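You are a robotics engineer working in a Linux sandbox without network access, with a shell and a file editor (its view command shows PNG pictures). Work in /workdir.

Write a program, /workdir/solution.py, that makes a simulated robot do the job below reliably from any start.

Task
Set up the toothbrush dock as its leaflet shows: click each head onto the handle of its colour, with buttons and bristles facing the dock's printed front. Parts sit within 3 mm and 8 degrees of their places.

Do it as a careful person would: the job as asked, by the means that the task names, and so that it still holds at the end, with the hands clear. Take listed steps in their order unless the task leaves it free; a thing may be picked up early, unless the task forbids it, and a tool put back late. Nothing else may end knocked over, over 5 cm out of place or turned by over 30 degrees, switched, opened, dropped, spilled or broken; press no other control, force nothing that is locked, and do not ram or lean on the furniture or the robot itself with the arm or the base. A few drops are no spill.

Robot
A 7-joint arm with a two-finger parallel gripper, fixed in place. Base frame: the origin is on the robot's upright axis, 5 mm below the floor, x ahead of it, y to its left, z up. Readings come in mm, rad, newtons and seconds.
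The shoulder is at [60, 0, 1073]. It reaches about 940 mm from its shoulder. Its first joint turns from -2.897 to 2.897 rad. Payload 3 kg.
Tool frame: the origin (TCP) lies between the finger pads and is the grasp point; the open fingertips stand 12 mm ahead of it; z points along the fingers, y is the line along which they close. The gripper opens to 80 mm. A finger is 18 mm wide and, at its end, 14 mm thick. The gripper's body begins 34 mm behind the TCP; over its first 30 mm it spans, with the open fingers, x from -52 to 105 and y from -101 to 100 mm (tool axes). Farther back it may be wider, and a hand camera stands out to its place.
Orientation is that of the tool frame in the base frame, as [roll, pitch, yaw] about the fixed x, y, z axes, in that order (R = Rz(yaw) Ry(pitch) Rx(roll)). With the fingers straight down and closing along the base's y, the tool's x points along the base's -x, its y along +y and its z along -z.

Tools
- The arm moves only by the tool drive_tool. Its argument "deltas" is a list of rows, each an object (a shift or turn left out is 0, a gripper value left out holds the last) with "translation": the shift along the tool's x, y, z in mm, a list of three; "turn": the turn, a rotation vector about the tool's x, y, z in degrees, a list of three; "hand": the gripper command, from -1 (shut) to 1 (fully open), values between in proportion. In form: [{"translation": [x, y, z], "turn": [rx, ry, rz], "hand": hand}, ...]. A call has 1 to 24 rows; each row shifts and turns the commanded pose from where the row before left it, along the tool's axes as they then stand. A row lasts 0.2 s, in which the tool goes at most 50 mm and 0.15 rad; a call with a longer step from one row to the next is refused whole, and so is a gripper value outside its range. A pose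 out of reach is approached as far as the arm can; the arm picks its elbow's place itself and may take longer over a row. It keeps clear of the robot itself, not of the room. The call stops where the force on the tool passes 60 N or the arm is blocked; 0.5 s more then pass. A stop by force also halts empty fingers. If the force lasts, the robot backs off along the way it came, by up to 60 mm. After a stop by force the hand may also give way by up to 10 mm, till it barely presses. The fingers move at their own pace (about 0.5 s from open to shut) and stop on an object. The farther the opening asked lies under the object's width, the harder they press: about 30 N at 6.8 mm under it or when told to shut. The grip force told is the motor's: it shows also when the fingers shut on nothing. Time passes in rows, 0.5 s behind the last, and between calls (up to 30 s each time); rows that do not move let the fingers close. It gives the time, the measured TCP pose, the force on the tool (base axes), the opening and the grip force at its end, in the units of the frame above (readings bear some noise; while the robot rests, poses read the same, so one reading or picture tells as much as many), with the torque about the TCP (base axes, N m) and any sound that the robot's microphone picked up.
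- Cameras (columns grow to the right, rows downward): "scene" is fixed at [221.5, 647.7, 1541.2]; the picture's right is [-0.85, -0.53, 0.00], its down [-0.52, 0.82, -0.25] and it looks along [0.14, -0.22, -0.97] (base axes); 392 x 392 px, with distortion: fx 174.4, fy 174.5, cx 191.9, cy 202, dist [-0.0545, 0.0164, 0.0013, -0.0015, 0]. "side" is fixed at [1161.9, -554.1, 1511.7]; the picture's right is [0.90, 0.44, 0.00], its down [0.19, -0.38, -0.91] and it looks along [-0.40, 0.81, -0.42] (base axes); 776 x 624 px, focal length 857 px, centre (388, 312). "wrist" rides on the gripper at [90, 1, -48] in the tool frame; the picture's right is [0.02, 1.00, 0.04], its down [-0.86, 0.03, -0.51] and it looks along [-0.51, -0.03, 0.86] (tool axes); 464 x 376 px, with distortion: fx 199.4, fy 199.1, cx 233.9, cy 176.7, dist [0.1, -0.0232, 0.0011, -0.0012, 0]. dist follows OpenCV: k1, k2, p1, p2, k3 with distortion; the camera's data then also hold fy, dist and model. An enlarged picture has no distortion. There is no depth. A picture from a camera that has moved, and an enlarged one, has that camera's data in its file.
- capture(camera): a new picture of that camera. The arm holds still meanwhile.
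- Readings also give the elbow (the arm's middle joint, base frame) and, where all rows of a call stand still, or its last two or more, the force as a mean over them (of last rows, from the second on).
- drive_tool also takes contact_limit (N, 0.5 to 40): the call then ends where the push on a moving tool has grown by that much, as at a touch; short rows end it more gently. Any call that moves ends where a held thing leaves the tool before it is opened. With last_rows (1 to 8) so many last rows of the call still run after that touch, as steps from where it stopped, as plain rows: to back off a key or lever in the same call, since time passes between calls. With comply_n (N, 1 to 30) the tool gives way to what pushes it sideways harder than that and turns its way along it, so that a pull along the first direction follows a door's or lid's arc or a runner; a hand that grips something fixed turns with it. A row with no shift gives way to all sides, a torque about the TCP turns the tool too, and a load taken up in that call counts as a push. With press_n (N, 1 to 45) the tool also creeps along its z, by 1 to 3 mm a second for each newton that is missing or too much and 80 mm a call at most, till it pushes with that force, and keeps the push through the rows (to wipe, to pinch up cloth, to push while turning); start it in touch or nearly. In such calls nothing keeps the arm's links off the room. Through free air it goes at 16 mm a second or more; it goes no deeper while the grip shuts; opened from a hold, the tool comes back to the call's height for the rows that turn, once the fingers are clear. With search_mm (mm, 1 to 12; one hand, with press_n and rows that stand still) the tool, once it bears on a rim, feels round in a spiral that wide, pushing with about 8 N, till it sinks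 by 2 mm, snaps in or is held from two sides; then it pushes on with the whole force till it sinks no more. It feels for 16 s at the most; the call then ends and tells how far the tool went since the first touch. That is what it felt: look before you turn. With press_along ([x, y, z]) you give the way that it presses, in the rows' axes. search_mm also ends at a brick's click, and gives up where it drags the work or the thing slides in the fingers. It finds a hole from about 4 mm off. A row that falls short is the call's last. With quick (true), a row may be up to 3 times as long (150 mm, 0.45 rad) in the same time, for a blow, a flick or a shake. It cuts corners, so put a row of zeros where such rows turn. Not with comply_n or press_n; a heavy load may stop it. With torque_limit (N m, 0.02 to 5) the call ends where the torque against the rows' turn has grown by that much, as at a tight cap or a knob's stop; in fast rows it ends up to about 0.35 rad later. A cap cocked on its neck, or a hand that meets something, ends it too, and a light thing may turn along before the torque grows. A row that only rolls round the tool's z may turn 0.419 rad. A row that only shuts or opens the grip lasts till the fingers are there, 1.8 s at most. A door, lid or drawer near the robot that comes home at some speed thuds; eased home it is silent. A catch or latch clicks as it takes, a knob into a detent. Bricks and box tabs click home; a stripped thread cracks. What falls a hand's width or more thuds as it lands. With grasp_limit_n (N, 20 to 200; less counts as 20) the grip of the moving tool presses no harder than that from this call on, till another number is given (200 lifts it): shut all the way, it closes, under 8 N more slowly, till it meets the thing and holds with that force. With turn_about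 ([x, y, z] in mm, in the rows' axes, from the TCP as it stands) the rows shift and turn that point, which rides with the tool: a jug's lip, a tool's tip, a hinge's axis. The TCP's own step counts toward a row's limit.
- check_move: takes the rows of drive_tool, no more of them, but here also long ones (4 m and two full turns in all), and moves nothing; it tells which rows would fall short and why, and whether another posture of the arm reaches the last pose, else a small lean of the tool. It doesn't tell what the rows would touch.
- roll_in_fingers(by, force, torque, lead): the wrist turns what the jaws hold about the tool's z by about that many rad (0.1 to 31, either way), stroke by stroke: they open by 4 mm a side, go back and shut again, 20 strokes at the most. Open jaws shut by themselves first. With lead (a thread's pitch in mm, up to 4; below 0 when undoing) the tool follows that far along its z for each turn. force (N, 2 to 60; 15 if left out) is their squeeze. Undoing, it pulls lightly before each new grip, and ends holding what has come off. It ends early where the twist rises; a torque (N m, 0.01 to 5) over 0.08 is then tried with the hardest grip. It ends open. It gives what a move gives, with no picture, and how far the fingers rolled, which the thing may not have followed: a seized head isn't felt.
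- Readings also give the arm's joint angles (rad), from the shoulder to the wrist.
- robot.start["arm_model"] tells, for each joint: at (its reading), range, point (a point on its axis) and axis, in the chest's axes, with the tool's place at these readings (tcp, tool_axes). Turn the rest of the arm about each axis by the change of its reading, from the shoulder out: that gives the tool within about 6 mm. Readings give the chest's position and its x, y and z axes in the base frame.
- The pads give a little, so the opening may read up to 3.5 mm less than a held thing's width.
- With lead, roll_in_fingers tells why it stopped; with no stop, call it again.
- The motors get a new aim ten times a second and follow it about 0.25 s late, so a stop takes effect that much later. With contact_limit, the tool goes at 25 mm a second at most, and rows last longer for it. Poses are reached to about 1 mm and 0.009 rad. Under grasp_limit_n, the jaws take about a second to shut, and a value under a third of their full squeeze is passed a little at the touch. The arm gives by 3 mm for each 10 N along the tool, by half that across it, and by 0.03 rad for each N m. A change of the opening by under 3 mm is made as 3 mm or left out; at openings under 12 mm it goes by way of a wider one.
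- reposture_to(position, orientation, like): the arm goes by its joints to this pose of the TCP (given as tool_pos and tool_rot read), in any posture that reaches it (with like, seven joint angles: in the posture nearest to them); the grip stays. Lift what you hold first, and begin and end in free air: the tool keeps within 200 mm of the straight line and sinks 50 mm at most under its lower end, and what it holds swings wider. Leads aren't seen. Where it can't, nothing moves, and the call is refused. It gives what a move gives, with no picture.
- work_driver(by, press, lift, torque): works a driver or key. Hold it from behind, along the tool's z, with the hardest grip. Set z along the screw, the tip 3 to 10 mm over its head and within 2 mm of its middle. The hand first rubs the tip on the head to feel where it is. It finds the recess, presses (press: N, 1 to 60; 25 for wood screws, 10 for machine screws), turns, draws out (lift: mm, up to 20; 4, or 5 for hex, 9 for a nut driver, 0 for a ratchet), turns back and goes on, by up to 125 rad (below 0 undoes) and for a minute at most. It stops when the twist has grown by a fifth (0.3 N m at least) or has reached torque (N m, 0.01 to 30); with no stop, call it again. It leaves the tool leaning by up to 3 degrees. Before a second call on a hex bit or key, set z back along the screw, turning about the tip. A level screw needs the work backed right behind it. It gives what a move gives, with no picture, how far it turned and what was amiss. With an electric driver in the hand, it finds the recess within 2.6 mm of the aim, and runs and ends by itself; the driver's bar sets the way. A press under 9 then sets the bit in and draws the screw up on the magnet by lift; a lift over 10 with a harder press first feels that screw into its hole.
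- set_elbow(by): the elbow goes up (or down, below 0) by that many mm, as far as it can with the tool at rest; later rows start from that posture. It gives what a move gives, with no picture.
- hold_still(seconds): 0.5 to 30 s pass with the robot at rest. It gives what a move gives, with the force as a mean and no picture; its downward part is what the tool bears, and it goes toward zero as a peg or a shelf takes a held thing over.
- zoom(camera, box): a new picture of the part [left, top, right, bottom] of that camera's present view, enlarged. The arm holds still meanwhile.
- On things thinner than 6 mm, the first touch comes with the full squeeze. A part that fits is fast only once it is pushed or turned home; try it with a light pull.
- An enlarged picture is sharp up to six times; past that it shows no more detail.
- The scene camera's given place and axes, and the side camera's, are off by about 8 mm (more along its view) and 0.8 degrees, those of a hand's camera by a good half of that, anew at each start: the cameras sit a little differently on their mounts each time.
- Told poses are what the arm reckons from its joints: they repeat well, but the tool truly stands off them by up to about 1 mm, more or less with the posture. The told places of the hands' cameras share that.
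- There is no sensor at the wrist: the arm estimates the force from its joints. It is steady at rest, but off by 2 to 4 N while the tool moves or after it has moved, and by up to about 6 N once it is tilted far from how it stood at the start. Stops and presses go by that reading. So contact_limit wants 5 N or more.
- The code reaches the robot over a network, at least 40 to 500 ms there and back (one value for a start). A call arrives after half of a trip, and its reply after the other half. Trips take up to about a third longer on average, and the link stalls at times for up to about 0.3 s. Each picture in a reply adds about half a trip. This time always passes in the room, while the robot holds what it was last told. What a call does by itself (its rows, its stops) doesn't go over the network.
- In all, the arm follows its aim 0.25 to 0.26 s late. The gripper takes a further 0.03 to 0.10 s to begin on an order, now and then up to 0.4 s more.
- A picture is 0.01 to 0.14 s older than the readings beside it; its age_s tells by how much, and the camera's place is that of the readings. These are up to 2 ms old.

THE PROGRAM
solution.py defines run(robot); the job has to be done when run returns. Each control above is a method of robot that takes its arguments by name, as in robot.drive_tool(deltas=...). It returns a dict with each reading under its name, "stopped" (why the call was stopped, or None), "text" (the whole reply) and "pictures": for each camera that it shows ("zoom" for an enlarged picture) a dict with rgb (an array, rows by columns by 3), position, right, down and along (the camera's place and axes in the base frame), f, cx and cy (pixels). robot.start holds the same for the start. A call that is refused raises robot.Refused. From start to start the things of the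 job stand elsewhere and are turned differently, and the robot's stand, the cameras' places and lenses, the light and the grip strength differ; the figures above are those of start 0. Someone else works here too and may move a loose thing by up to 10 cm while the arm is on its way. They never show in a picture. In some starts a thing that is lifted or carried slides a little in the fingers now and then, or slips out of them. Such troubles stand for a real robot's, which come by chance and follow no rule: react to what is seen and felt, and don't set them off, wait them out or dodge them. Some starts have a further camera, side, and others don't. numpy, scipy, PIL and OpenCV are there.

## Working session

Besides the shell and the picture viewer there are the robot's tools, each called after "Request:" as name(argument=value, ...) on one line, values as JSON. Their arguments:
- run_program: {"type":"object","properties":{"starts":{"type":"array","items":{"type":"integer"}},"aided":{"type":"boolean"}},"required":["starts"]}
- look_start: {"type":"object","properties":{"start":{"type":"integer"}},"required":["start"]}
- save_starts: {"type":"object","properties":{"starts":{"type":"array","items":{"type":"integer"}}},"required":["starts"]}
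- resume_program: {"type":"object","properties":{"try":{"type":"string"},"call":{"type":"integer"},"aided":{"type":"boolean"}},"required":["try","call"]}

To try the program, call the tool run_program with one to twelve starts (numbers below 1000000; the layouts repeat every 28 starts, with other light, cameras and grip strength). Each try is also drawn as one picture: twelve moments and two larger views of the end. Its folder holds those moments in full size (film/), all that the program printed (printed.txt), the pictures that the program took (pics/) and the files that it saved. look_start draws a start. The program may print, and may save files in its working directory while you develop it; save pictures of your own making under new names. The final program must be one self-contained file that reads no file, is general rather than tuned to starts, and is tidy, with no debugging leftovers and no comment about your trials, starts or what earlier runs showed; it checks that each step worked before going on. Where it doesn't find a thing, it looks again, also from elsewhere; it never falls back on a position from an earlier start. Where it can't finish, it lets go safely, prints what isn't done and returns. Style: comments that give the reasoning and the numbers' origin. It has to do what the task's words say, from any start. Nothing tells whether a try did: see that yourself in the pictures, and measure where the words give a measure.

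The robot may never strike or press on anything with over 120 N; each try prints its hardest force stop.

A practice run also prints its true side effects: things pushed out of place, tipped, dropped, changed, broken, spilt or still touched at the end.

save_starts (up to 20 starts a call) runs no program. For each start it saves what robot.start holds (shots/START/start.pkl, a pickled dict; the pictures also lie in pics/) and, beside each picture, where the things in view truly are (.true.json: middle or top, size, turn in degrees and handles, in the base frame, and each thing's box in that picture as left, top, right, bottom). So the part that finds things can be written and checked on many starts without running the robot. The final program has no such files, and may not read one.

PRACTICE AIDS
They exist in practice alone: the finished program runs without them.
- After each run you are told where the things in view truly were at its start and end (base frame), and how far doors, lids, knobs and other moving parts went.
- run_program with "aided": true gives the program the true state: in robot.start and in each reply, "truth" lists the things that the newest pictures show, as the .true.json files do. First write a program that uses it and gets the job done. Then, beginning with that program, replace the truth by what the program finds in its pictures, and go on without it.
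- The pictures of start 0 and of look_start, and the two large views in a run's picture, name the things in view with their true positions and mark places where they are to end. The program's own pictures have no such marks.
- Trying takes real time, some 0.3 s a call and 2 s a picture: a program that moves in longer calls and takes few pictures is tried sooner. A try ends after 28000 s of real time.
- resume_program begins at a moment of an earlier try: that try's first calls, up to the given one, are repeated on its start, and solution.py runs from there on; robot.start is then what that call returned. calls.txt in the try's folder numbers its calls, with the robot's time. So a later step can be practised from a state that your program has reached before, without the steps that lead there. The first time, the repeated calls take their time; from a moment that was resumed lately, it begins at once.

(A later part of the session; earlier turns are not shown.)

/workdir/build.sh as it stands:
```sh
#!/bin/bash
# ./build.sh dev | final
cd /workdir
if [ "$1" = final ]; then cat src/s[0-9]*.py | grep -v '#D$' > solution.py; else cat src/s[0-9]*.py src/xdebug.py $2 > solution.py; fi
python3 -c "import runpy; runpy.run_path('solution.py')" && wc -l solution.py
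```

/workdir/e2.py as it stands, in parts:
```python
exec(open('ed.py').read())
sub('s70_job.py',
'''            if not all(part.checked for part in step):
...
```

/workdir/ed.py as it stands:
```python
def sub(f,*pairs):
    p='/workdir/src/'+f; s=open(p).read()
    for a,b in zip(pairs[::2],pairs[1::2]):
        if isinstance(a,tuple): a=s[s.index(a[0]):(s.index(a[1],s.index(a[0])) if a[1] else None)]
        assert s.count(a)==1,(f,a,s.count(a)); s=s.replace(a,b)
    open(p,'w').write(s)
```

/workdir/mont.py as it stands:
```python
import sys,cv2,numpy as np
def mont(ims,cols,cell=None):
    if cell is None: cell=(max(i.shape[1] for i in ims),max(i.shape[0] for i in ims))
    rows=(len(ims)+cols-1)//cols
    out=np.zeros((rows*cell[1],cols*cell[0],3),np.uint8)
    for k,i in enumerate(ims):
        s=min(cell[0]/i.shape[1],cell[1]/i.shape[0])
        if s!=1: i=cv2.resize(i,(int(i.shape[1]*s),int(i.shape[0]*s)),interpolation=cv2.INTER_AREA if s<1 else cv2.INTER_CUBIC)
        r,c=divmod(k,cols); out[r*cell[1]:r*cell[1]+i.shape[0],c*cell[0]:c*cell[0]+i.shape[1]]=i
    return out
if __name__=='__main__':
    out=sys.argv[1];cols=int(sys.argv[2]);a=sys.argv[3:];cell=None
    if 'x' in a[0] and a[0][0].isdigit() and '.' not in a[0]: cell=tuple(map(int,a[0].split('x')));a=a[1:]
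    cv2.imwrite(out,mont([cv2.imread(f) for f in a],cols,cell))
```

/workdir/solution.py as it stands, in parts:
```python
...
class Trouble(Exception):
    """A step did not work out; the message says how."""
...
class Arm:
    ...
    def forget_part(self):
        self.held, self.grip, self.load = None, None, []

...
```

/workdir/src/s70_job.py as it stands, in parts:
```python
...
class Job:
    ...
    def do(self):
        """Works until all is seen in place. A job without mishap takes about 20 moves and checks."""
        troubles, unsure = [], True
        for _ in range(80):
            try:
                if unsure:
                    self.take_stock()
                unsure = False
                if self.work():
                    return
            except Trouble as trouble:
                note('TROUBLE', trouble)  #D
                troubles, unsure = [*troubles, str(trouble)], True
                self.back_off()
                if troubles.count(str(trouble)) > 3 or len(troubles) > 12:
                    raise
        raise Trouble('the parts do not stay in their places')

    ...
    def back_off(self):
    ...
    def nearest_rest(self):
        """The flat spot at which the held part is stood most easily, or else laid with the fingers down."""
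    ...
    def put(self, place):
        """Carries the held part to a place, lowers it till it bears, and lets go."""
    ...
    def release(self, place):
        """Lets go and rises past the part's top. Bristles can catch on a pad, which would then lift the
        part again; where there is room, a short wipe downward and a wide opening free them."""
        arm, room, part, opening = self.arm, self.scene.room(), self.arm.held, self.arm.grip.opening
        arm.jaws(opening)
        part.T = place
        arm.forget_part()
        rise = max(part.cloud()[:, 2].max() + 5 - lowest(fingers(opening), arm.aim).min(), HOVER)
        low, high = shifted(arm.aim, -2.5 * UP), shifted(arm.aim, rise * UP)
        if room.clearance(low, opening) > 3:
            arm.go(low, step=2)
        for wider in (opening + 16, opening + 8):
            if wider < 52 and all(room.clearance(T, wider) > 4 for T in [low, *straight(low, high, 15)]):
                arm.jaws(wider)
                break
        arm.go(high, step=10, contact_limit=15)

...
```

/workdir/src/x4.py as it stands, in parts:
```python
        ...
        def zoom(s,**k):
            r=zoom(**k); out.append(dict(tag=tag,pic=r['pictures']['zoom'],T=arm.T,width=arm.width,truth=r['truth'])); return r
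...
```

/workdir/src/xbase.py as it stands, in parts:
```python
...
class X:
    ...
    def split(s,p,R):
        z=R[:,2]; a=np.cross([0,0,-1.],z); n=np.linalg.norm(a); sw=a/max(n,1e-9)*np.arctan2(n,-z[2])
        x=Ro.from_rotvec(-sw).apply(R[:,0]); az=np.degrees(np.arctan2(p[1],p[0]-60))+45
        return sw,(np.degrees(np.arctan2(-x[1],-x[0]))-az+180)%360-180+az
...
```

Request:
run_program(starts=[18,19,20,21])

```text
start 18: the program ran to its end; ended at 3288 s after 2556 calls; force stops 0; side effects: the hand isn't clear of dock paste; picture: runs/040_start18/film.png
truly, at the start (base frame, mm): toothbrush dock middle [662.0, 157.0, 850.0], turned -44.0 degrees; teal toothbrush handle middle [505.0, 519.0, 902.0], turned -63.0 degrees; pink toothbrush handle middle [468.0, 567.0, 902.0], turned -80.0 degrees; yellow brush head middle [399.0, 512.0, 864.0], turned 143.0 degrees; yellow brush head middle [422.0, 438.0, 864.0], turned -80.0 degrees; clear brush cover middle [537.0, 457.0, 872.0], turned 97.0 degrees; floss box middle [488.0, 375.0, 853.0], turned -87.0 degrees; toothpaste tube middle [526.0, 340.0, 886.0], turned -5.0 degrees; rinse cup middle [572.0, 395.0, 867.0], turned 100.0 degrees; teal brush head middle [447.0, 400.0, 864.0], turned -143.0 degrees; pink brush head middle [418.0, 490.0, 864.0], turned 14.0 degrees; toothbrush tray middle [494.0, 456.0, 838.0], turned -52.0 degrees
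truly, at the end (base frame, mm): toothbrush dock middle [662.0, 157.0, 850.0], turned -44.0 degrees; teal toothbrush handle middle [505.0, 519.0, 902.0], turned -63.0 degrees; pink toothbrush handle middle [468.0, 567.0, 902.0], turned -80.0 degrees; yellow brush head middle [739.0, 114.0, 888.0], turned -44.0 degrees; yellow brush head middle [722.0, 130.0, 888.0], turned -44.0 degrees; clear brush cover middle [732.0, 123.0, 887.0], turned -44.0 degrees; floss box middle [682.0, 92.0, 869.0], turned 136.0 degrees; toothpaste tube middle [736.0, 55.0, 902.0], turned 136.0 degrees; rinse cup middle [572.0, 395.0, 867.0], turned 100.0 degrees; teal brush head middle [447.0, 401.0, 864.0], turned -143.0 degrees; pink brush head middle [418.0, 490.0, 864.0], turned 14.0 degrees; printer power key middle [854.0, 134.0, 872.0], slid to -0.0 (shut 0.0, open 2.0); next name key middle [887.0, 125.0, 872.0], slid to -0.0 (shut 0.0, open 2.0); print key middle [919.0, 116.0, 872.0], slid to -0.0 (shut 0.0, open 2.0); label printer middle [919.0, 174.0, 850.0], turned -16.0 degrees; tape cover middle [914.0, 220.0, 872.0], turned to -0.0 degrees (shut 0.0, open 115.0)
truly, parts that move: printer power key slides from 0 (shut) to 2 (open) mm: -0 at the start, -0 to -0 on the way, -0 at the end; next name key slides from 0 (shut) to 2 (open) mm: -0 at the start, -0 to -0 on the way, -0 at the end; print key slides from 0 (shut) to 2 (open) mm: -0 at the start, -0 to -0 on the way, -0 at the end; tape cover turns from 0 (shut) to 115 (open) degrees: -0 at the start, -0 to -0 on the way, -0 at the end; left drawer slides from 0 (shut) to 340 (open) mm: 0 at the start, 0 to 0 on the way, 0 at the end; scale tare button slides from 0 (shut) to 2 (open) mm: -0 at the start, -0 to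 -0 on the way, -0 at the end; soap dispenser pump slides from 0 (shut) to 13 (open) mm: -0 at the start, -0 to -0 on the way, -0 at the end
Stopped: the parts do not stay in their places.
Not done: the toothpaste tube has not been seen in its place.
Not done: the floss box has not been seen in its place.
Not done: the cup has not been seen in its place.
Not done: the teal handle has not been seen in its place.
Not done: the pink handle has not been seen in its place.
Not done: the teal head has not been seen in its place.
Not done: the pink head has not been seen in its place.

start 19: the program ran to its end; ended at 773 s after 488 calls; force stops 0; side effects: none; picture: runs/040_start19/film.png
truly, at the start (base frame, mm): toothbrush dock middle [604.0, 232.0, 838.0], turned -51.0 degrees; teal toothbrush handle middle [451.0, 558.0, 887.0], turned 83.0 degrees; pink toothbrush handle middle [422.0, 609.0, 887.0], turned -112.0 degrees; yellow brush head middle [339.0, 524.0, 851.0], turned -7.0 degrees; yellow brush head middle [376.0, 469.0, 851.0], turned -109.0 degrees; clear brush cover middle [470.0, 519.0, 858.0], turned -146.0 degrees; floss box middle [424.0, 445.0, 841.0], turned -177.0 degrees; toothpaste tube middle [444.0, 386.0, 872.0], turned 104.0 degrees; rinse cup middle [502.0, 451.0, 854.0], turned 0.0 degrees; teal brush head middle [324.0, 555.0, 851.0], turned 132.0 degrees; pink brush head middle [370.0, 518.0, 851.0], turned -91.0 degrees; toothbrush tray middle [430.0, 500.0, 826.0], turned -60.0 degrees; scale tare button middle [604.0, 555.0, 836.0], slid to -0.0 (shut 0.0, open 2.0)
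truly, at the end (base frame, mm): toothbrush dock middle [604.0, 230.0, 838.0], turned -51.0 degrees; teal toothbrush handle middle [585.0, 269.0, 902.0], turned -51.0 degrees; pink toothbrush handle middle [617.0, 228.0, 902.0], turned -52.0 degrees; yellow brush head middle [658.0, 197.0, 874.0], turned -49.0 degrees; yellow brush head middle [672.0, 179.0, 874.0], turned -51.0 degrees; clear brush cover middle [666.0, 189.0, 873.0], turned -52.0 degrees; floss box middle [617.0, 166.0, 856.0], turned 128.0 degrees; toothpaste tube middle [662.0, 125.0, 887.0], turned -52.0 degrees; rinse cup middle [539.0, 311.0, 869.0], turned -34.0 degrees; teal brush head middle [585.0, 268.0, 979.0], turned -52.0 degrees; pink brush head middle [616.0, 228.0, 980.0], turned -51.0 degrees; printer power key middle [821.0, 297.0, 861.0], slid to -0.0 (shut 0.0, open 2.0); next name key middle [849.0, 277.0, 861.0], slid to -0.0 (shut 0.0, open 2.0); print key middle [877.0, 257.0, 861.0], slid to -0.0 (shut 0.0, open 2.0); teaspoon middle [761.0, 373.0, 823.0], turned 65.0 degrees; thermometer key middle [880.0, 77.0, 827.0], slid to -0.0 (shut 0.0, open 1.0)
truly, parts that move: scale tare button slides from 0 (shut) to 2 (open) mm: -0 at the start, -0 to -0 on the way, -0 at the end; printer power key slides from 0 (shut) to 2 (open) mm: -0 at the start, -0 to -0 on the way, -0 at the end; next name key slides from 0 (shut) to 2 (open) mm: -0 at the start, -0 to -0 on the way, -0 at the end; print key slides from 0 (shut) to 2 (open) mm: -0 at the start, -0 to -0 on the way, -0 at the end; left drawer slides from 0 (shut) to 340 (open) mm: 0 at the start, 0 to 0 on the way, 0 at the end; thermometer key slides from 0 (shut) to 1 (open) mm: -0 at the start, -0 to -0 on the way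, -0 at the end

start 20: the program ran to its end; ended at 970 s after 568 calls; force stops 0; side effects: none; picture: runs/040_start20/film.png
truly, at the start (base frame, mm): toothbrush dock middle [675.0, 295.0, 832.0], turned -66.0 degrees; teal toothbrush handle middle [559.0, 625.0, 883.0], turned 10.0 degrees; pink toothbrush handle middle [533.0, 680.0, 883.0], turned -107.0 degrees; yellow brush head middle [508.0, 536.0, 846.0], turned -151.0 degrees; yellow brush head middle [473.0, 600.0, 846.0], turned 3.0 degrees; clear brush cover middle [567.0, 558.0, 853.0], turned 83.0 degrees; floss box middle [498.0, 494.0, 835.0], turned -91.0 degrees; toothpaste tube middle [540.0, 448.0, 868.0], turned 159.0 degrees; rinse cup middle [630.0, 493.0, 849.0], turned 0.0 degrees; teal brush head middle [482.0, 561.0, 846.0], turned -111.0 degrees; pink brush head middle [463.0, 628.0, 846.0], turned 127.0 degrees
truly, at the end (base frame, mm): toothbrush dock middle [675.0, 295.0, 832.0], turned -66.0 degrees; teal toothbrush handle middle [666.0, 338.0, 899.0], turned -66.0 degrees; pink toothbrush handle middle [687.0, 291.0, 899.0], turned -68.0 degrees; yellow brush head middle [720.0, 248.0, 869.0], turned -66.0 degrees; yellow brush head middle [729.0, 226.0, 869.0], turned -66.0 degrees; clear brush cover middle [726.0, 238.0, 869.0], turned 113.0 degrees; floss box middle [670.0, 228.0, 851.0], turned 115.0 degrees; toothpaste tube middle [706.0, 173.0, 883.0], turned -66.0 degrees; rinse cup middle [631.0, 394.0, 864.0], turned -11.0 degrees; teal brush head middle [665.0, 338.0, 979.0], turned -65.0 degrees; pink brush head middle [687.0, 290.0, 979.0], turned -67.0 degrees; print key middle [844.0, 347.0, 854.0], slid to -0.0 (shut 0.0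, open 2.0); next name key middle [839.0, 381.0, 854.0], slid to -0.0 (shut 0.0, open 2.0); printer power key middle [833.0, 414.0, 854.0], slid to -0.0 (shut 0.0, open 2.0); teaspoon middle [773.0, 466.0, 817.0], turned 27.0 degrees; label printer middle [897.0, 373.0, 832.0], turned -80.0 degrees
truly, parts that move: scale tare button slides from 0 (shut) to 2 (open) mm: -0 at the start, -0 to -0 on the way, -0 at the end; printer power key slides from 0 (shut) to 2 (open) mm: -0 at the start, -0 to -0 on the way, -0 at the end; next name key slides from 0 (shut) to 2 (open) mm: -0 at the start, -0 to -0 on the way, -0 at the end; print key slides from 0 (shut) to 2 (open) mm: -0 at the start, -0 to -0 on the way, -0 at the end; tape cover turns from 0 (shut) to 115 (open) degrees: -0 at the start, -0 to -0 on the way, -0 at the end; left drawer slides from 0 (shut) to 340 (open) mm: 0 at the start, 0 to 0 on the way, 0 at the end

start 21: the program ran to its end; ended at 867 s after 527 calls; force stops 0; side effects: none; picture: runs/040_start21/film.png
truly, at the start (base frame, mm): toothbrush dock middle [543.0, 399.0, 837.0], turned -26.0 degrees; teal toothbrush handle middle [252.0, 644.0, 886.0], turned 38.0 degrees; pink toothbrush handle middle [205.0, 678.0, 886.0], turned -93.0 degrees; yellow brush head middle [217.0, 530.0, 850.0], turned -101.0 degrees; yellow brush head middle [160.0, 615.0, 850.0], turned 152.0 degrees; clear brush cover middle [297.0, 596.0, 857.0], turned 129.0 degrees; floss box middle [260.0, 509.0, 839.0], turned -43.0 degrees; toothpaste tube middle [317.0, 485.0, 871.0], turned 166.0 degrees; rinse cup middle [347.0, 543.0, 853.0], turned -50.0 degrees; teal brush head middle [207.0, 568.0, 850.0], turned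 -47.0 degrees; pink brush head middle [157.0, 582.0, 850.0], turned 42.0 degrees; print key middle [643.0, 556.0, 860.0], slid to -0.0 (shut 0.0, open 2.0)
truly, at the end (base frame, mm): toothbrush dock middle [543.0, 399.0, 837.0], turned -26.0 degrees; teal toothbrush handle middle [510.0, 426.0, 901.0], turned -28.0 degrees; pink toothbrush handle middle [555.0, 403.0, 901.0], turned -27.0 degrees; yellow brush head middle [625.0, 382.0, 872.0], turned -26.0 degrees; yellow brush head middle [605.0, 391.0, 872.0], turned -28.0 degrees; clear brush cover middle [616.0, 388.0, 872.0], turned -26.0 degrees; floss box middle [580.0, 347.0, 854.0], turned -27.0 degrees; toothpaste tube middle [639.0, 328.0, 886.0], turned -27.0 degrees; rinse cup middle [450.0, 445.0, 867.0], turned -81.0 degrees; teal brush head middle [509.0, 425.0, 978.0], turned -25.0 degrees; pink brush head middle [555.0, 402.0, 978.0], turned -26.0 degrees; print key middle [643.0, 556.0, 860.0], slid to -0.0 (shut 0.0, open 2.0); next name key middle [629.0, 587.0, 860.0], slid to -0.0 (shut 0.0, open 2.0); printer power key middle [614.0, 618.0, 860.0], slid to -0.0 (shut 0.0, open 2.0); label printer middle [687.0, 595.0, 837.0], turned -64.0 degrees; tape cover middle [718.0, 630.0, 859.0], turned to -0.0 degrees (shut 0.0, open 115.0)
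truly, parts that move: print key slides from 0 (shut) to 2 (open) mm: -0 at the start, -0 to -0 on the way, -0 at the end; next name key slides from 0 (shut) to 2 (open) mm: -0 at the start, -0 to -0 on the way, -0 at the end; printer power key slides from 0 (shut) to 2 (open) mm: -0 at the start, -0 to -0 on the way, -0 at the end; left drawer slides from 0 (shut) to 340 (open) mm: 0 at the start, 0 to 0 on the way, 0 at the end; tape cover turns from 0 (shut) to 115 (open) degrees: -0 at the start, -0 to -0 on the way, -0 at the end; scale tare button slides from 0 (shut) to 2 (open) mm: -0 at the start, -0 to -0 on the way, -0 at the end; thermometer key slides from 0 (shut) to 2 (open) mm: -0 at the start, -0 to -0 on the way, -0 at the end
```

View /workdir/runs/040_start18/film.png

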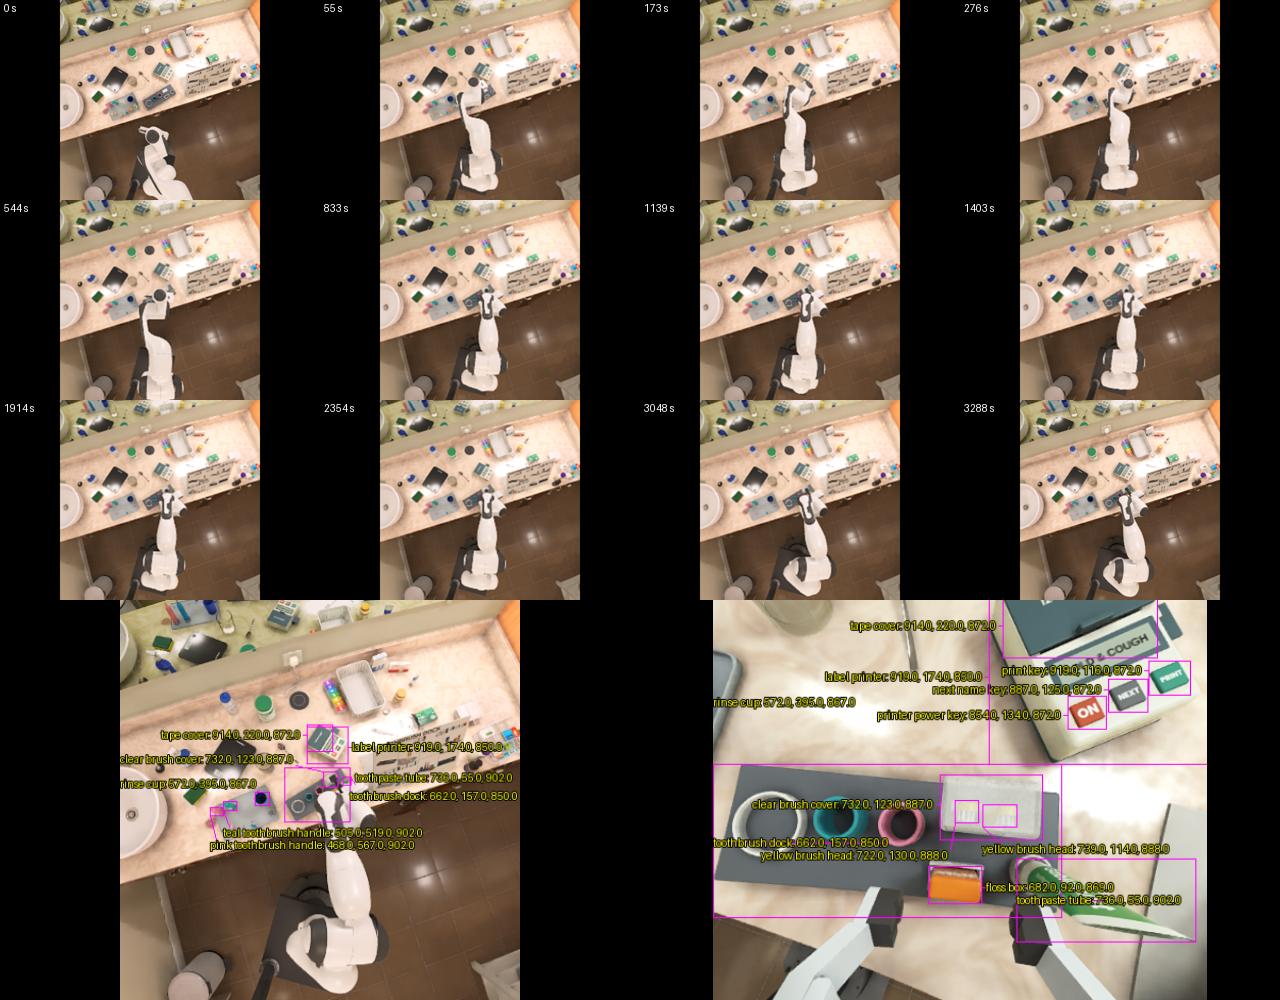

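```bash
cd /workdir && cat dev.py pm.py pc.py; ls runs/040_start18/pics | tail -24; tail -50 runs/040_start18/calls.txt | cut -c1-110
```

```text
import glob,json,pickle,os,sys,time
from mont import mont
for _f in sorted(glob.glob('/workdir/src/s[0-9]*.py')): exec(compile(open(_f).read(),_f,'exec'))
np.set_printoptions(precision=2,suppress=True,linewidth=170)
def loadpic(f):
    d=json.load(open(f[:-4]+'.json')); d={k:(np.array(v) if isinstance(v,list) else v) for k,v in d.items()}
    d['rgb']=cv2.imread(f)[...,::-1].copy(); return d
def draw(view,bodies,others=(),z=1,reach=1.5,crop=False):
    im=cv2.resize(np.uint8(view.rgb[...,::-1].clip(0,255)),None,fx=z,fy=z,interpolation=cv2.INTER_CUBIC)
    for b in bodies:
        e=Edges(view,b,[o for o in [*others,*bodies] if o is not b],reach)
        uv=view.project(b.at(b.shape.points[e.index]))[0]; m=e.misses(b)
        for p,w,mm in zip(uv,e.weight,m):
            cv2.circle(im,tuple(np.int32(((p+.5)*z-.5)*16)),10,(0,255,0) if w>.1 and abs(mm)<.5 else (0,0,255),-1,cv2.LINE_AA,4)
    return im
SS=[0,1,2,3,4,6,7,8,9,10,12,13]
def data(s): return pickle.load(open(f'/workdir/runs/005_start{s}/data.pkl','rb'))
def show(ims,cols,cell=None,name='a'): cv2.imwrite(f'/workdir/v/{name}.png',mont(ims,cols,cell))
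def shape_of(name):
    w=name.split()
    if 'head' in w and 'brush' in w: return SH.setdefault(name,head_shape(w[0]))
    if 'handle' in w and 'toothbrush' in w: return SH.setdefault(name,handle_shape(w[0]))
    return {'clear brush cover':COVER,'floss box':FLOSS,'toothpaste tube':TUBE,'rinse cup':CUP}.get(name)
SH={}
def true_parts(truth,s):
    return [(t['name'],Body(shape_of(t['name']),standing([*t['centre'][:2],t['foot_top_z'][0]],t['yaw']),s)) for t in truth if shape_of(t['name'])]
S7=[28,29,31,39,41]
def data7(s): return pickle.load(open(f'/workdir/runs/007_start{s}/data.pkl','rb'))
def true_dock(truth):
    dk=[t for t in truth if t['name']=='toothbrush dock'][0]
    return Body(DOCK,standing([*dk['centre'][:2],dk['foot_top_z'][0]],dk['yaw']),dk['size'][0]/310)
def views_of(d,tags,m=np.eye(4)):
    return [View(v['pic'],m,[Body(FINGER, v['T'] @ turn('z', side) @ pose((0, v['width'] / 2, 0))) for side in (0, 180)]) for v in d['views'] if v['tag'] in tags]
def topmap(P,dock):
    q=carry(inverse(dock.T),P); q=q[np.argsort(q[:,2])]; im=np.full((330,760,3),255,np.uint8)
    uv=np.int32(q[:,:2]*[.65,-.65]+[480,230]); ok=(uv>=0).all(1)&(uv<[760,330]).all(1)&(q[:,2]>-10)
    col=cv2.applyColorMap(np.uint8(q[:,2].clip(0,300)/300*255)[:,None],cv2.COLORMAP_TURBO)[:,0]; col[q[:,2]<30]=215
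    im[uv[ok,1],uv[ok,0]]=col[ok]; return im
NAMES={'cover':'clear brush cover','floss box':'floss box','tube':'toothpaste tube','cup':'rinse cup','teal handle':'teal toothbrush handle','pink handle':'pink toothbrush handle','teal head':'teal brush head','pink head':'pink brush head'}
def miss_of(p,T,truth):
    c=[standing([*t['centre'][:2],t['foot_top_z'][0]],t['yaw'])@pose((0,1.2*('head' in p.name),0)) for t in truth if t['name']==NAMES.get(p.name,'yellow brush head')]
    if not c: return None
    t=min(c,key=lambda t:norm(t[:3,3]-T[:3,3])); return np.r_[T[:3,3]-t[:3,3],wrap(heading(T[:3,0])-heading(t[:3,0]),p.period)]
def note(*a):
    f=lambda x: f'{x:.2f}' if isinstance(x,(float,np.floating)) else '['+' '.join(f'{y:.1f}' for y in x)+']' if isinstance(x,np.ndarray) and x.ndim==1 else str(x)
    print(*map(f,a))
def deg(T): return untwist(T)*[1,1,1,57.3,57.3,57.3]
class Run:
    """offline replay of a dev run's pictures"""
    def __init__(s,name):
        s.dir=glob.glob(f'/workdir/runs/{name}')[0]; s.d=d=pickle.load(open(s.dir+'/data.pkl','rb'))
        s.files=sorted(glob.glob(s.dir+'/pics/*zoom*.png'),key=lambda f:int(os.path.basename(f).split('_')[0])); s.meta={p[0]:(f,*p[1:]) for f,p in zip(s.files,d['pics'])}
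        s.dock=Body(DOCK,*d['dock']); s.ns=list(s.meta)
    def view(s,n):
        f,T,w,_,_=s.meta[n]
        return View(loadpic(f),s.d['mount'],[Body(FINGER, T @ turn('z', side) @ pose((0, w / 2, 0))) for side in (0, 180)])
    def views(s,a,b): return [s.view(n) for n in s.ns if a<=n<=b]
    def T(s,n): return s.meta[n][1]
    def truth(s,n): return s.meta[n][4]
    def parts(s,n):
        ps=sum(leaflet_steps(),[])
        for p,T in zip(ps,s.meta[n][3]): p.T=T; p.scale=s.dock.scale
        return {p.name:p for p in ps}
NAMES['toothpaste tube']='toothpaste tube'
def gripinfo(g): return np.r_[wrap(heading(g.T[:3,1])-90),np.degrees(np.arctan2(-g.T[2,0],-g.T[2,2])),carry(g.T,[0,0,3])]
def job_at(r,n):
    class R: start=r.d['start']
    j=Job(R); j.scene.dock=r.dock; j.scene.clutter=r.d['clutter']; j.eye.mount=r.d['mount']
    for p,T in zip(j.parts,r.meta[n][3]): p.T=T; p.scale=r.dock.scale
    j.arm.aim=r.T(n); j.P={p.name:p for p in j.parts}; return j
TRUTH=[]
def err(p):
    c=[t for t in TRUTH if t['name']==NAMES.get(p.name,'yellow brush head')]
    if not c: return p.T[:3,3]
    t=min(c,key=lambda t:norm(t['centre']-p.middle())); return 'err %.1f %.1f %.1f yaw %.0f tilt %.0f/%s'%(*(p.middle()-t['centre']),wrap(heading(p.T[:3,0])-t.get('yaw',0),p.period),lean(p.T),t.get('tilt'))
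def full_job(r,n):
    n0=[int(l.split()[0]) for l in open(r.dir+'/log.txt') if ' plan ' in l][0]; f=job_at(r,[k for k in r.ns if k>n0][0]); j=job_at(r,[k for k in r.ns if k>n][0])
    tr=[t for k in r.ns if k<=n for t in r.truth(k) if t['name']=='toothbrush tray'][-1]; j.scene.tray=Body(TRAY,standing([*tr['centre'][:2],r.dock.T[2,3]],tr['yaw']),r.dock.scale); return j
DEBUG={'truth':[]}
import sys,cv2
from mont import mont
d=sys.argv[1]; cols=int(sys.argv[2]); ims=[]
for n in sys.argv[3:]:
    i=cv2.imread(f'runs/{d}/pics/{int(n):03d}_zoom.png'); i=cv2.resize(i,(1500//cols,int(1500//cols*i.shape[0]/i.shape[1])),interpolation=cv2.INTER_AREA); cv2.putText(i,n,(3,16),0,.55,(0,0,255),2); ims.append(i)
cv2.imwrite('v/a.png',mont(ims,cols))
import sys,glob,os
d='runs/'+sys.argv[1]
z=[int(l.split()[0]) for l in open(d+'/calls.txt') if 'zoom' in l]
p=sorted(int(os.path.basename(f).split('_')[0]) for f in glob.glob(d+'/pics/*zoom.png'))
m=dict(zip(p,z)); print({int(n):m[int(n)] for n in sys.argv[2:]})
945_zoom.json
945_zoom.png
946_zoom.json
946_zoom.png
963_zoom.json
963_zoom.png
964_zoom.json
964_zoom.png
967_zoom.json
967_zoom.png
974_zoom.json
974_zoom.png
975_zoom.json
975_zoom.png
977_zoom.json
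977_zoom.png
978_zoom.json
978_zoom.png
995_zoom.json
995_zoom.png
996_zoom.json
996_zoom.png
999_zoom.json
999_zoom.png
2507 3232.2 s zoom
2508 3232.5 s zoom
2509 3234.4 s drive_tool
2510 3234.5 s zoom
2511 3234.8 s zoom
2512 3235.8 s drive_tool
2513 3236.6 s drive_tool
2514 3237.5 s drive_tool
2515 3238.3 s drive_tool
2516 3239.5 s drive_tool
2517 3240.8 s drive_tool
2518 3242.0 s drive_tool
2519 3243.2 s drive_tool
2520 3244.5 s drive_tool
2521 3245.5 s drive_tool
2522 3246.9 s drive_tool
2523 3248.0 s drive_tool
2524 3249.6 s drive_tool
2525 3252.1 s drive_tool
2526 3254.1 s drive_tool
2527 3257.0 s drive_tool
2528 3257.1 s zoom
2529 3257.3 s zoom
2530 3259.8 s drive_tool
2531 3260.6 s drive_tool
2532 3260.7 s zoom
2533 3261.7 s drive_tool
2534 3262.5 s drive_tool
2535 3264.1 s drive_tool
2536 3266.6 s drive_tool
2537 3268.4 s drive_tool
2538 3268.5 s zoom
2539 3269.0 s zoom
2540 3270.3 s drive_tool
2541 3270.4 s zoom
2542 3270.9 s zoom
2543 3271.9 s drive_tool
2544 3272.7 s drive_tool
2545 3273.5 s drive_tool
2546 3274.4 s drive_tool
2547 3275.6 s drive_tool
2548 3276.8 s drive_tool
2549 3278.1 s drive_tool
2550 3279.3 s drive_tool
2551 3280.5 s drive_tool
2552 3281.6 s drive_tool
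2553 3283.0 s drive_tool
2554 3284.1 s drive_tool
2555 3285.3 s drive_tool
2556 3287.8 s drive_tool
```

```bash
cd /workdir && grep -n "dropped" solution.py; python3 - <<'EOF'
import glob,os
d='runs/040_start18'
z=[(int(l.split()[0]),float(l.split()[1])) for l in open(d+'/calls.txt') if 'zoom' in l]
p=sorted(int(os.path.basename(f).split('_')[0]) for f in glob.glob(d+'/pics/*zoom.png'))
print([(a,int(b[1])) for a,b in zip(p,z) if 400<b[1]<800])
EOF
```

```text
740:    if part.last is not None and norm((dock.own(part.last) - part.seat)[:2]) < 15:    # it may have dropped right in
1239:    dropped: bool = False    # slipped out, and not set down since: even in its seat, it may not be home
1712:            todo = [part for part in step if part.dropped or not self.scene.sits(part)]
1744:                arm.held.dropped = not arm.held.clicked
[(282, 423), (283, 424), (286, 427), (296, 444), (301, 456), (305, 464), (307, 465), (309, 467), (311, 469), (313, 470), (316, 478), (320, 485), (322, 490), (324, 495), (330, 516), (331, 517), (334, 520), (345, 543), (347, 548), (350, 553), (352, 554), (354, 556), (356, 557), (358, 559), (362, 577), (365, 584), (367, 589), (369, 595), (374, 616), (375, 616), (378, 620), (385, 635), (386, 635), (388, 638), (389, 638), (405, 666), (406, 666), (409, 670), (417, 683), (418, 684), (420, 686), (421, 686), (438, 708), (439, 708), (443, 712), (449, 719), (450, 720), (452, 722), (453, 722), (470, 744), (471, 744), (474, 748), (481, 756), (482, 756), (484, 758), (485, 758), (502, 781), (503, 781), (506, 784), (513, 792), (514, 795), (516, 796), (517, 798)]
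```

```bash
cd /workdir && python3 pm.py 040_start18 5 283 286 296 305 316 331 334 345 362 378 385 388 406 417 420
```

```text
(no output)
```

View /workdir/v/a.png

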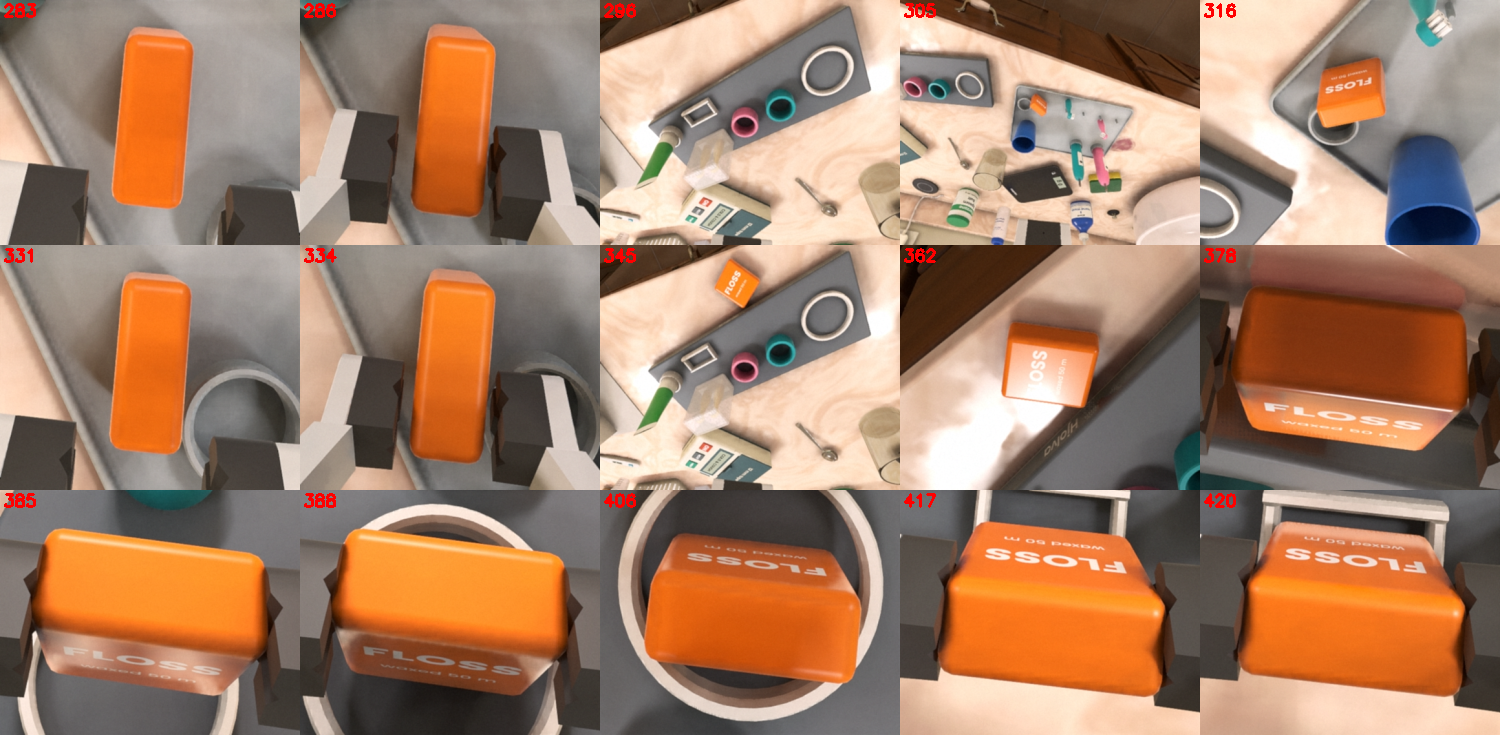

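```bash
cd /workdir && cat > /tmp/e.py <<'EOF'
exec(open('ed.py').read())
sub('s70_job.py',"""        part.T = place
        arm.forget_part()""","""        part.T, part.dropped = place, False
        arm.forget_part()""",
"""        raise Trouble('the parts do not stay in their places')""","""        self.back_off()
        raise Trouble('the parts do not stay in their places')""")
EOF
python3 /tmp/e.py && ./build.sh dev && grep -n "dropped" solution.py; cat fault.sh src/xfault.py
```

```text
2155 solution.py
740:    if part.last is not None and norm((dock.own(part.last) - part.seat)[:2]) < 15:    # it may have dropped right in
1240:    dropped: bool = False    # slipped out, and not set down since: even in its seat, it may not be home
1726:            todo = [part for part in step if part.dropped or not self.scene.sits(part)]
1759:                arm.held.dropped = not arm.held.clicked
2025:        part.T, part.dropped = place, False
./build.sh dev src/xfault.py; echo "DROPS=dict($1)" >> solution.py; python3 -c "import runpy; runpy.run_path('solution.py')"


# ---- fault injection: every part in DROPS is dropped so many times somewhere between its home and its seat
import random
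_travel=Scene.travel
FAULT={'armed':None,'rng':None}
def travel(self,T):
    arm=self.arm
    if arm.held and FAULT['armed'] is arm.held:
        FAULT['armed']=None
        way=self.room().route(T); k=FAULT['rng'].randrange(len(way)+1)
        arm.drive(way[:k]); note('DROP',arm.held.name,k,len(way),self.dock.own(arm.held.T[:3,3]))
        arm.jaws(arm.width+12); arm.jaws(0); arm.robot.hold_still(seconds=2)
        raise Trouble('the held thing left the tool')
    return _travel(self,T)
Scene.travel=travel
def seek(self):
    places=[part.last for part in self.missing() if part.last is not None]
    if not places: return _seek(self)
    places+=list(self.dock.at([(-390,30,0),(-150,30,0)]))
    while places and self.missing(): self.look_round(np.r_[places.pop(0)[:2],self.dock.T[2,3]+70])
    for p in self.missing(): note('RESULT gone',p.name); self.parts.remove(p)
_seek=Scene.seek; Scene.seek=seek
_do=Job.do
def do(self):
    s=self.scene; rng=FAULT['rng']=random.Random(int(self.arm.robot.start['pictures']['wrist']['rgb'].sum()))
    self.take_stock(); order=list(self.parts); s.parts=list(order); home={p:p.T for p in order}
    for part in order:
        k=DROPS.get(part.name.split()[-1],0)
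        for i in range(max(k,1)):
            if k<0 or part not in s.parts or part.clicked or part.base and not s.sits(part.base): break
            self.steps=[[part]]; FAULT['armed']=part if k else None; n=DEBUG['n']
            try:
                if i:
                    c,g,T=s.room(part).best_move(self.takes(part),[standing(home[part][:3,3],y) for y in range(0,360,30)])
                    try: self.take(part,g); self.put(T)
                    except Trouble: self.back_off()
                else: stock=self.take_stock; self.take_stock=lambda: setattr(self,'take_stock',stock)
                _do(self); note('RESULT ok',part.name,bool(k),DEBUG['n']-n)
            except Trouble as e:
                note('RESULT FAIL',part.name,bool(k),e)
                try: self.let_go()
                except Trouble as e: note('RESULT letgo',e)
                if self.arm.held: return
                for p in list(s.parts):
                    if p.T is not None and (p is part or lean(p.T)>25): s.clouds.append(p.cloud()); s.parts.remove(p); s.add_clutter()
Job.do=do
```

```bash
cd /workdir && cat > /tmp/e.py <<'EOF'
exec(open('ed.py').read())
sub('s70_job.py',"""        if self.arm.held:
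            self.put(self.nearest_rest())

    def report(self):
""",'''        """After a stop: sets down what is still held, and takes the hand clear of it."""
        for _ in range(3):
            if self.arm.held:
                with contextlib.suppress(Trouble):
                    self.put(self.nearest_rest())
                self.back_off()
        if self.arm.held:
            raise Trouble(f'there is no safe place to let go of the {self.arm.held.name}')

    def report(self):
''')
EOF
python3 /tmp/e.py && ./build.sh dev && sed -n '/def let_go/,/^# ---- dev/p' solution.py
```

```text
2161 solution.py
    def let_go(self):
        """After a stop: sets down what is still held, and takes the hand clear of it."""
        for _ in range(3):
            if self.arm.held:
                with contextlib.suppress(Trouble):
                    self.put(self.nearest_rest())
                self.back_off()
        if self.arm.held:
            raise Trouble(f'there is no safe place to let go of the {self.arm.held.name}')

    def report(self):
        for part in self.parts:
            if not part.checked:
                print(f'Not done: the {part.name} has not been seen in its place.')
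            elif part.base and not part.clicked:
                print(f'Not done: the {part.name} was not heard to click.')


def run(robot):
    job = Job(robot)
    DEBUG['job'] = job  #D
    for action in (job.do, job.let_go):
        try:
            action()
        except Exception as trouble:    # whatever it is, a held part still has to be set down
            print(f'Stopped: {trouble}.')
    job.report()


# ---- dev only
```

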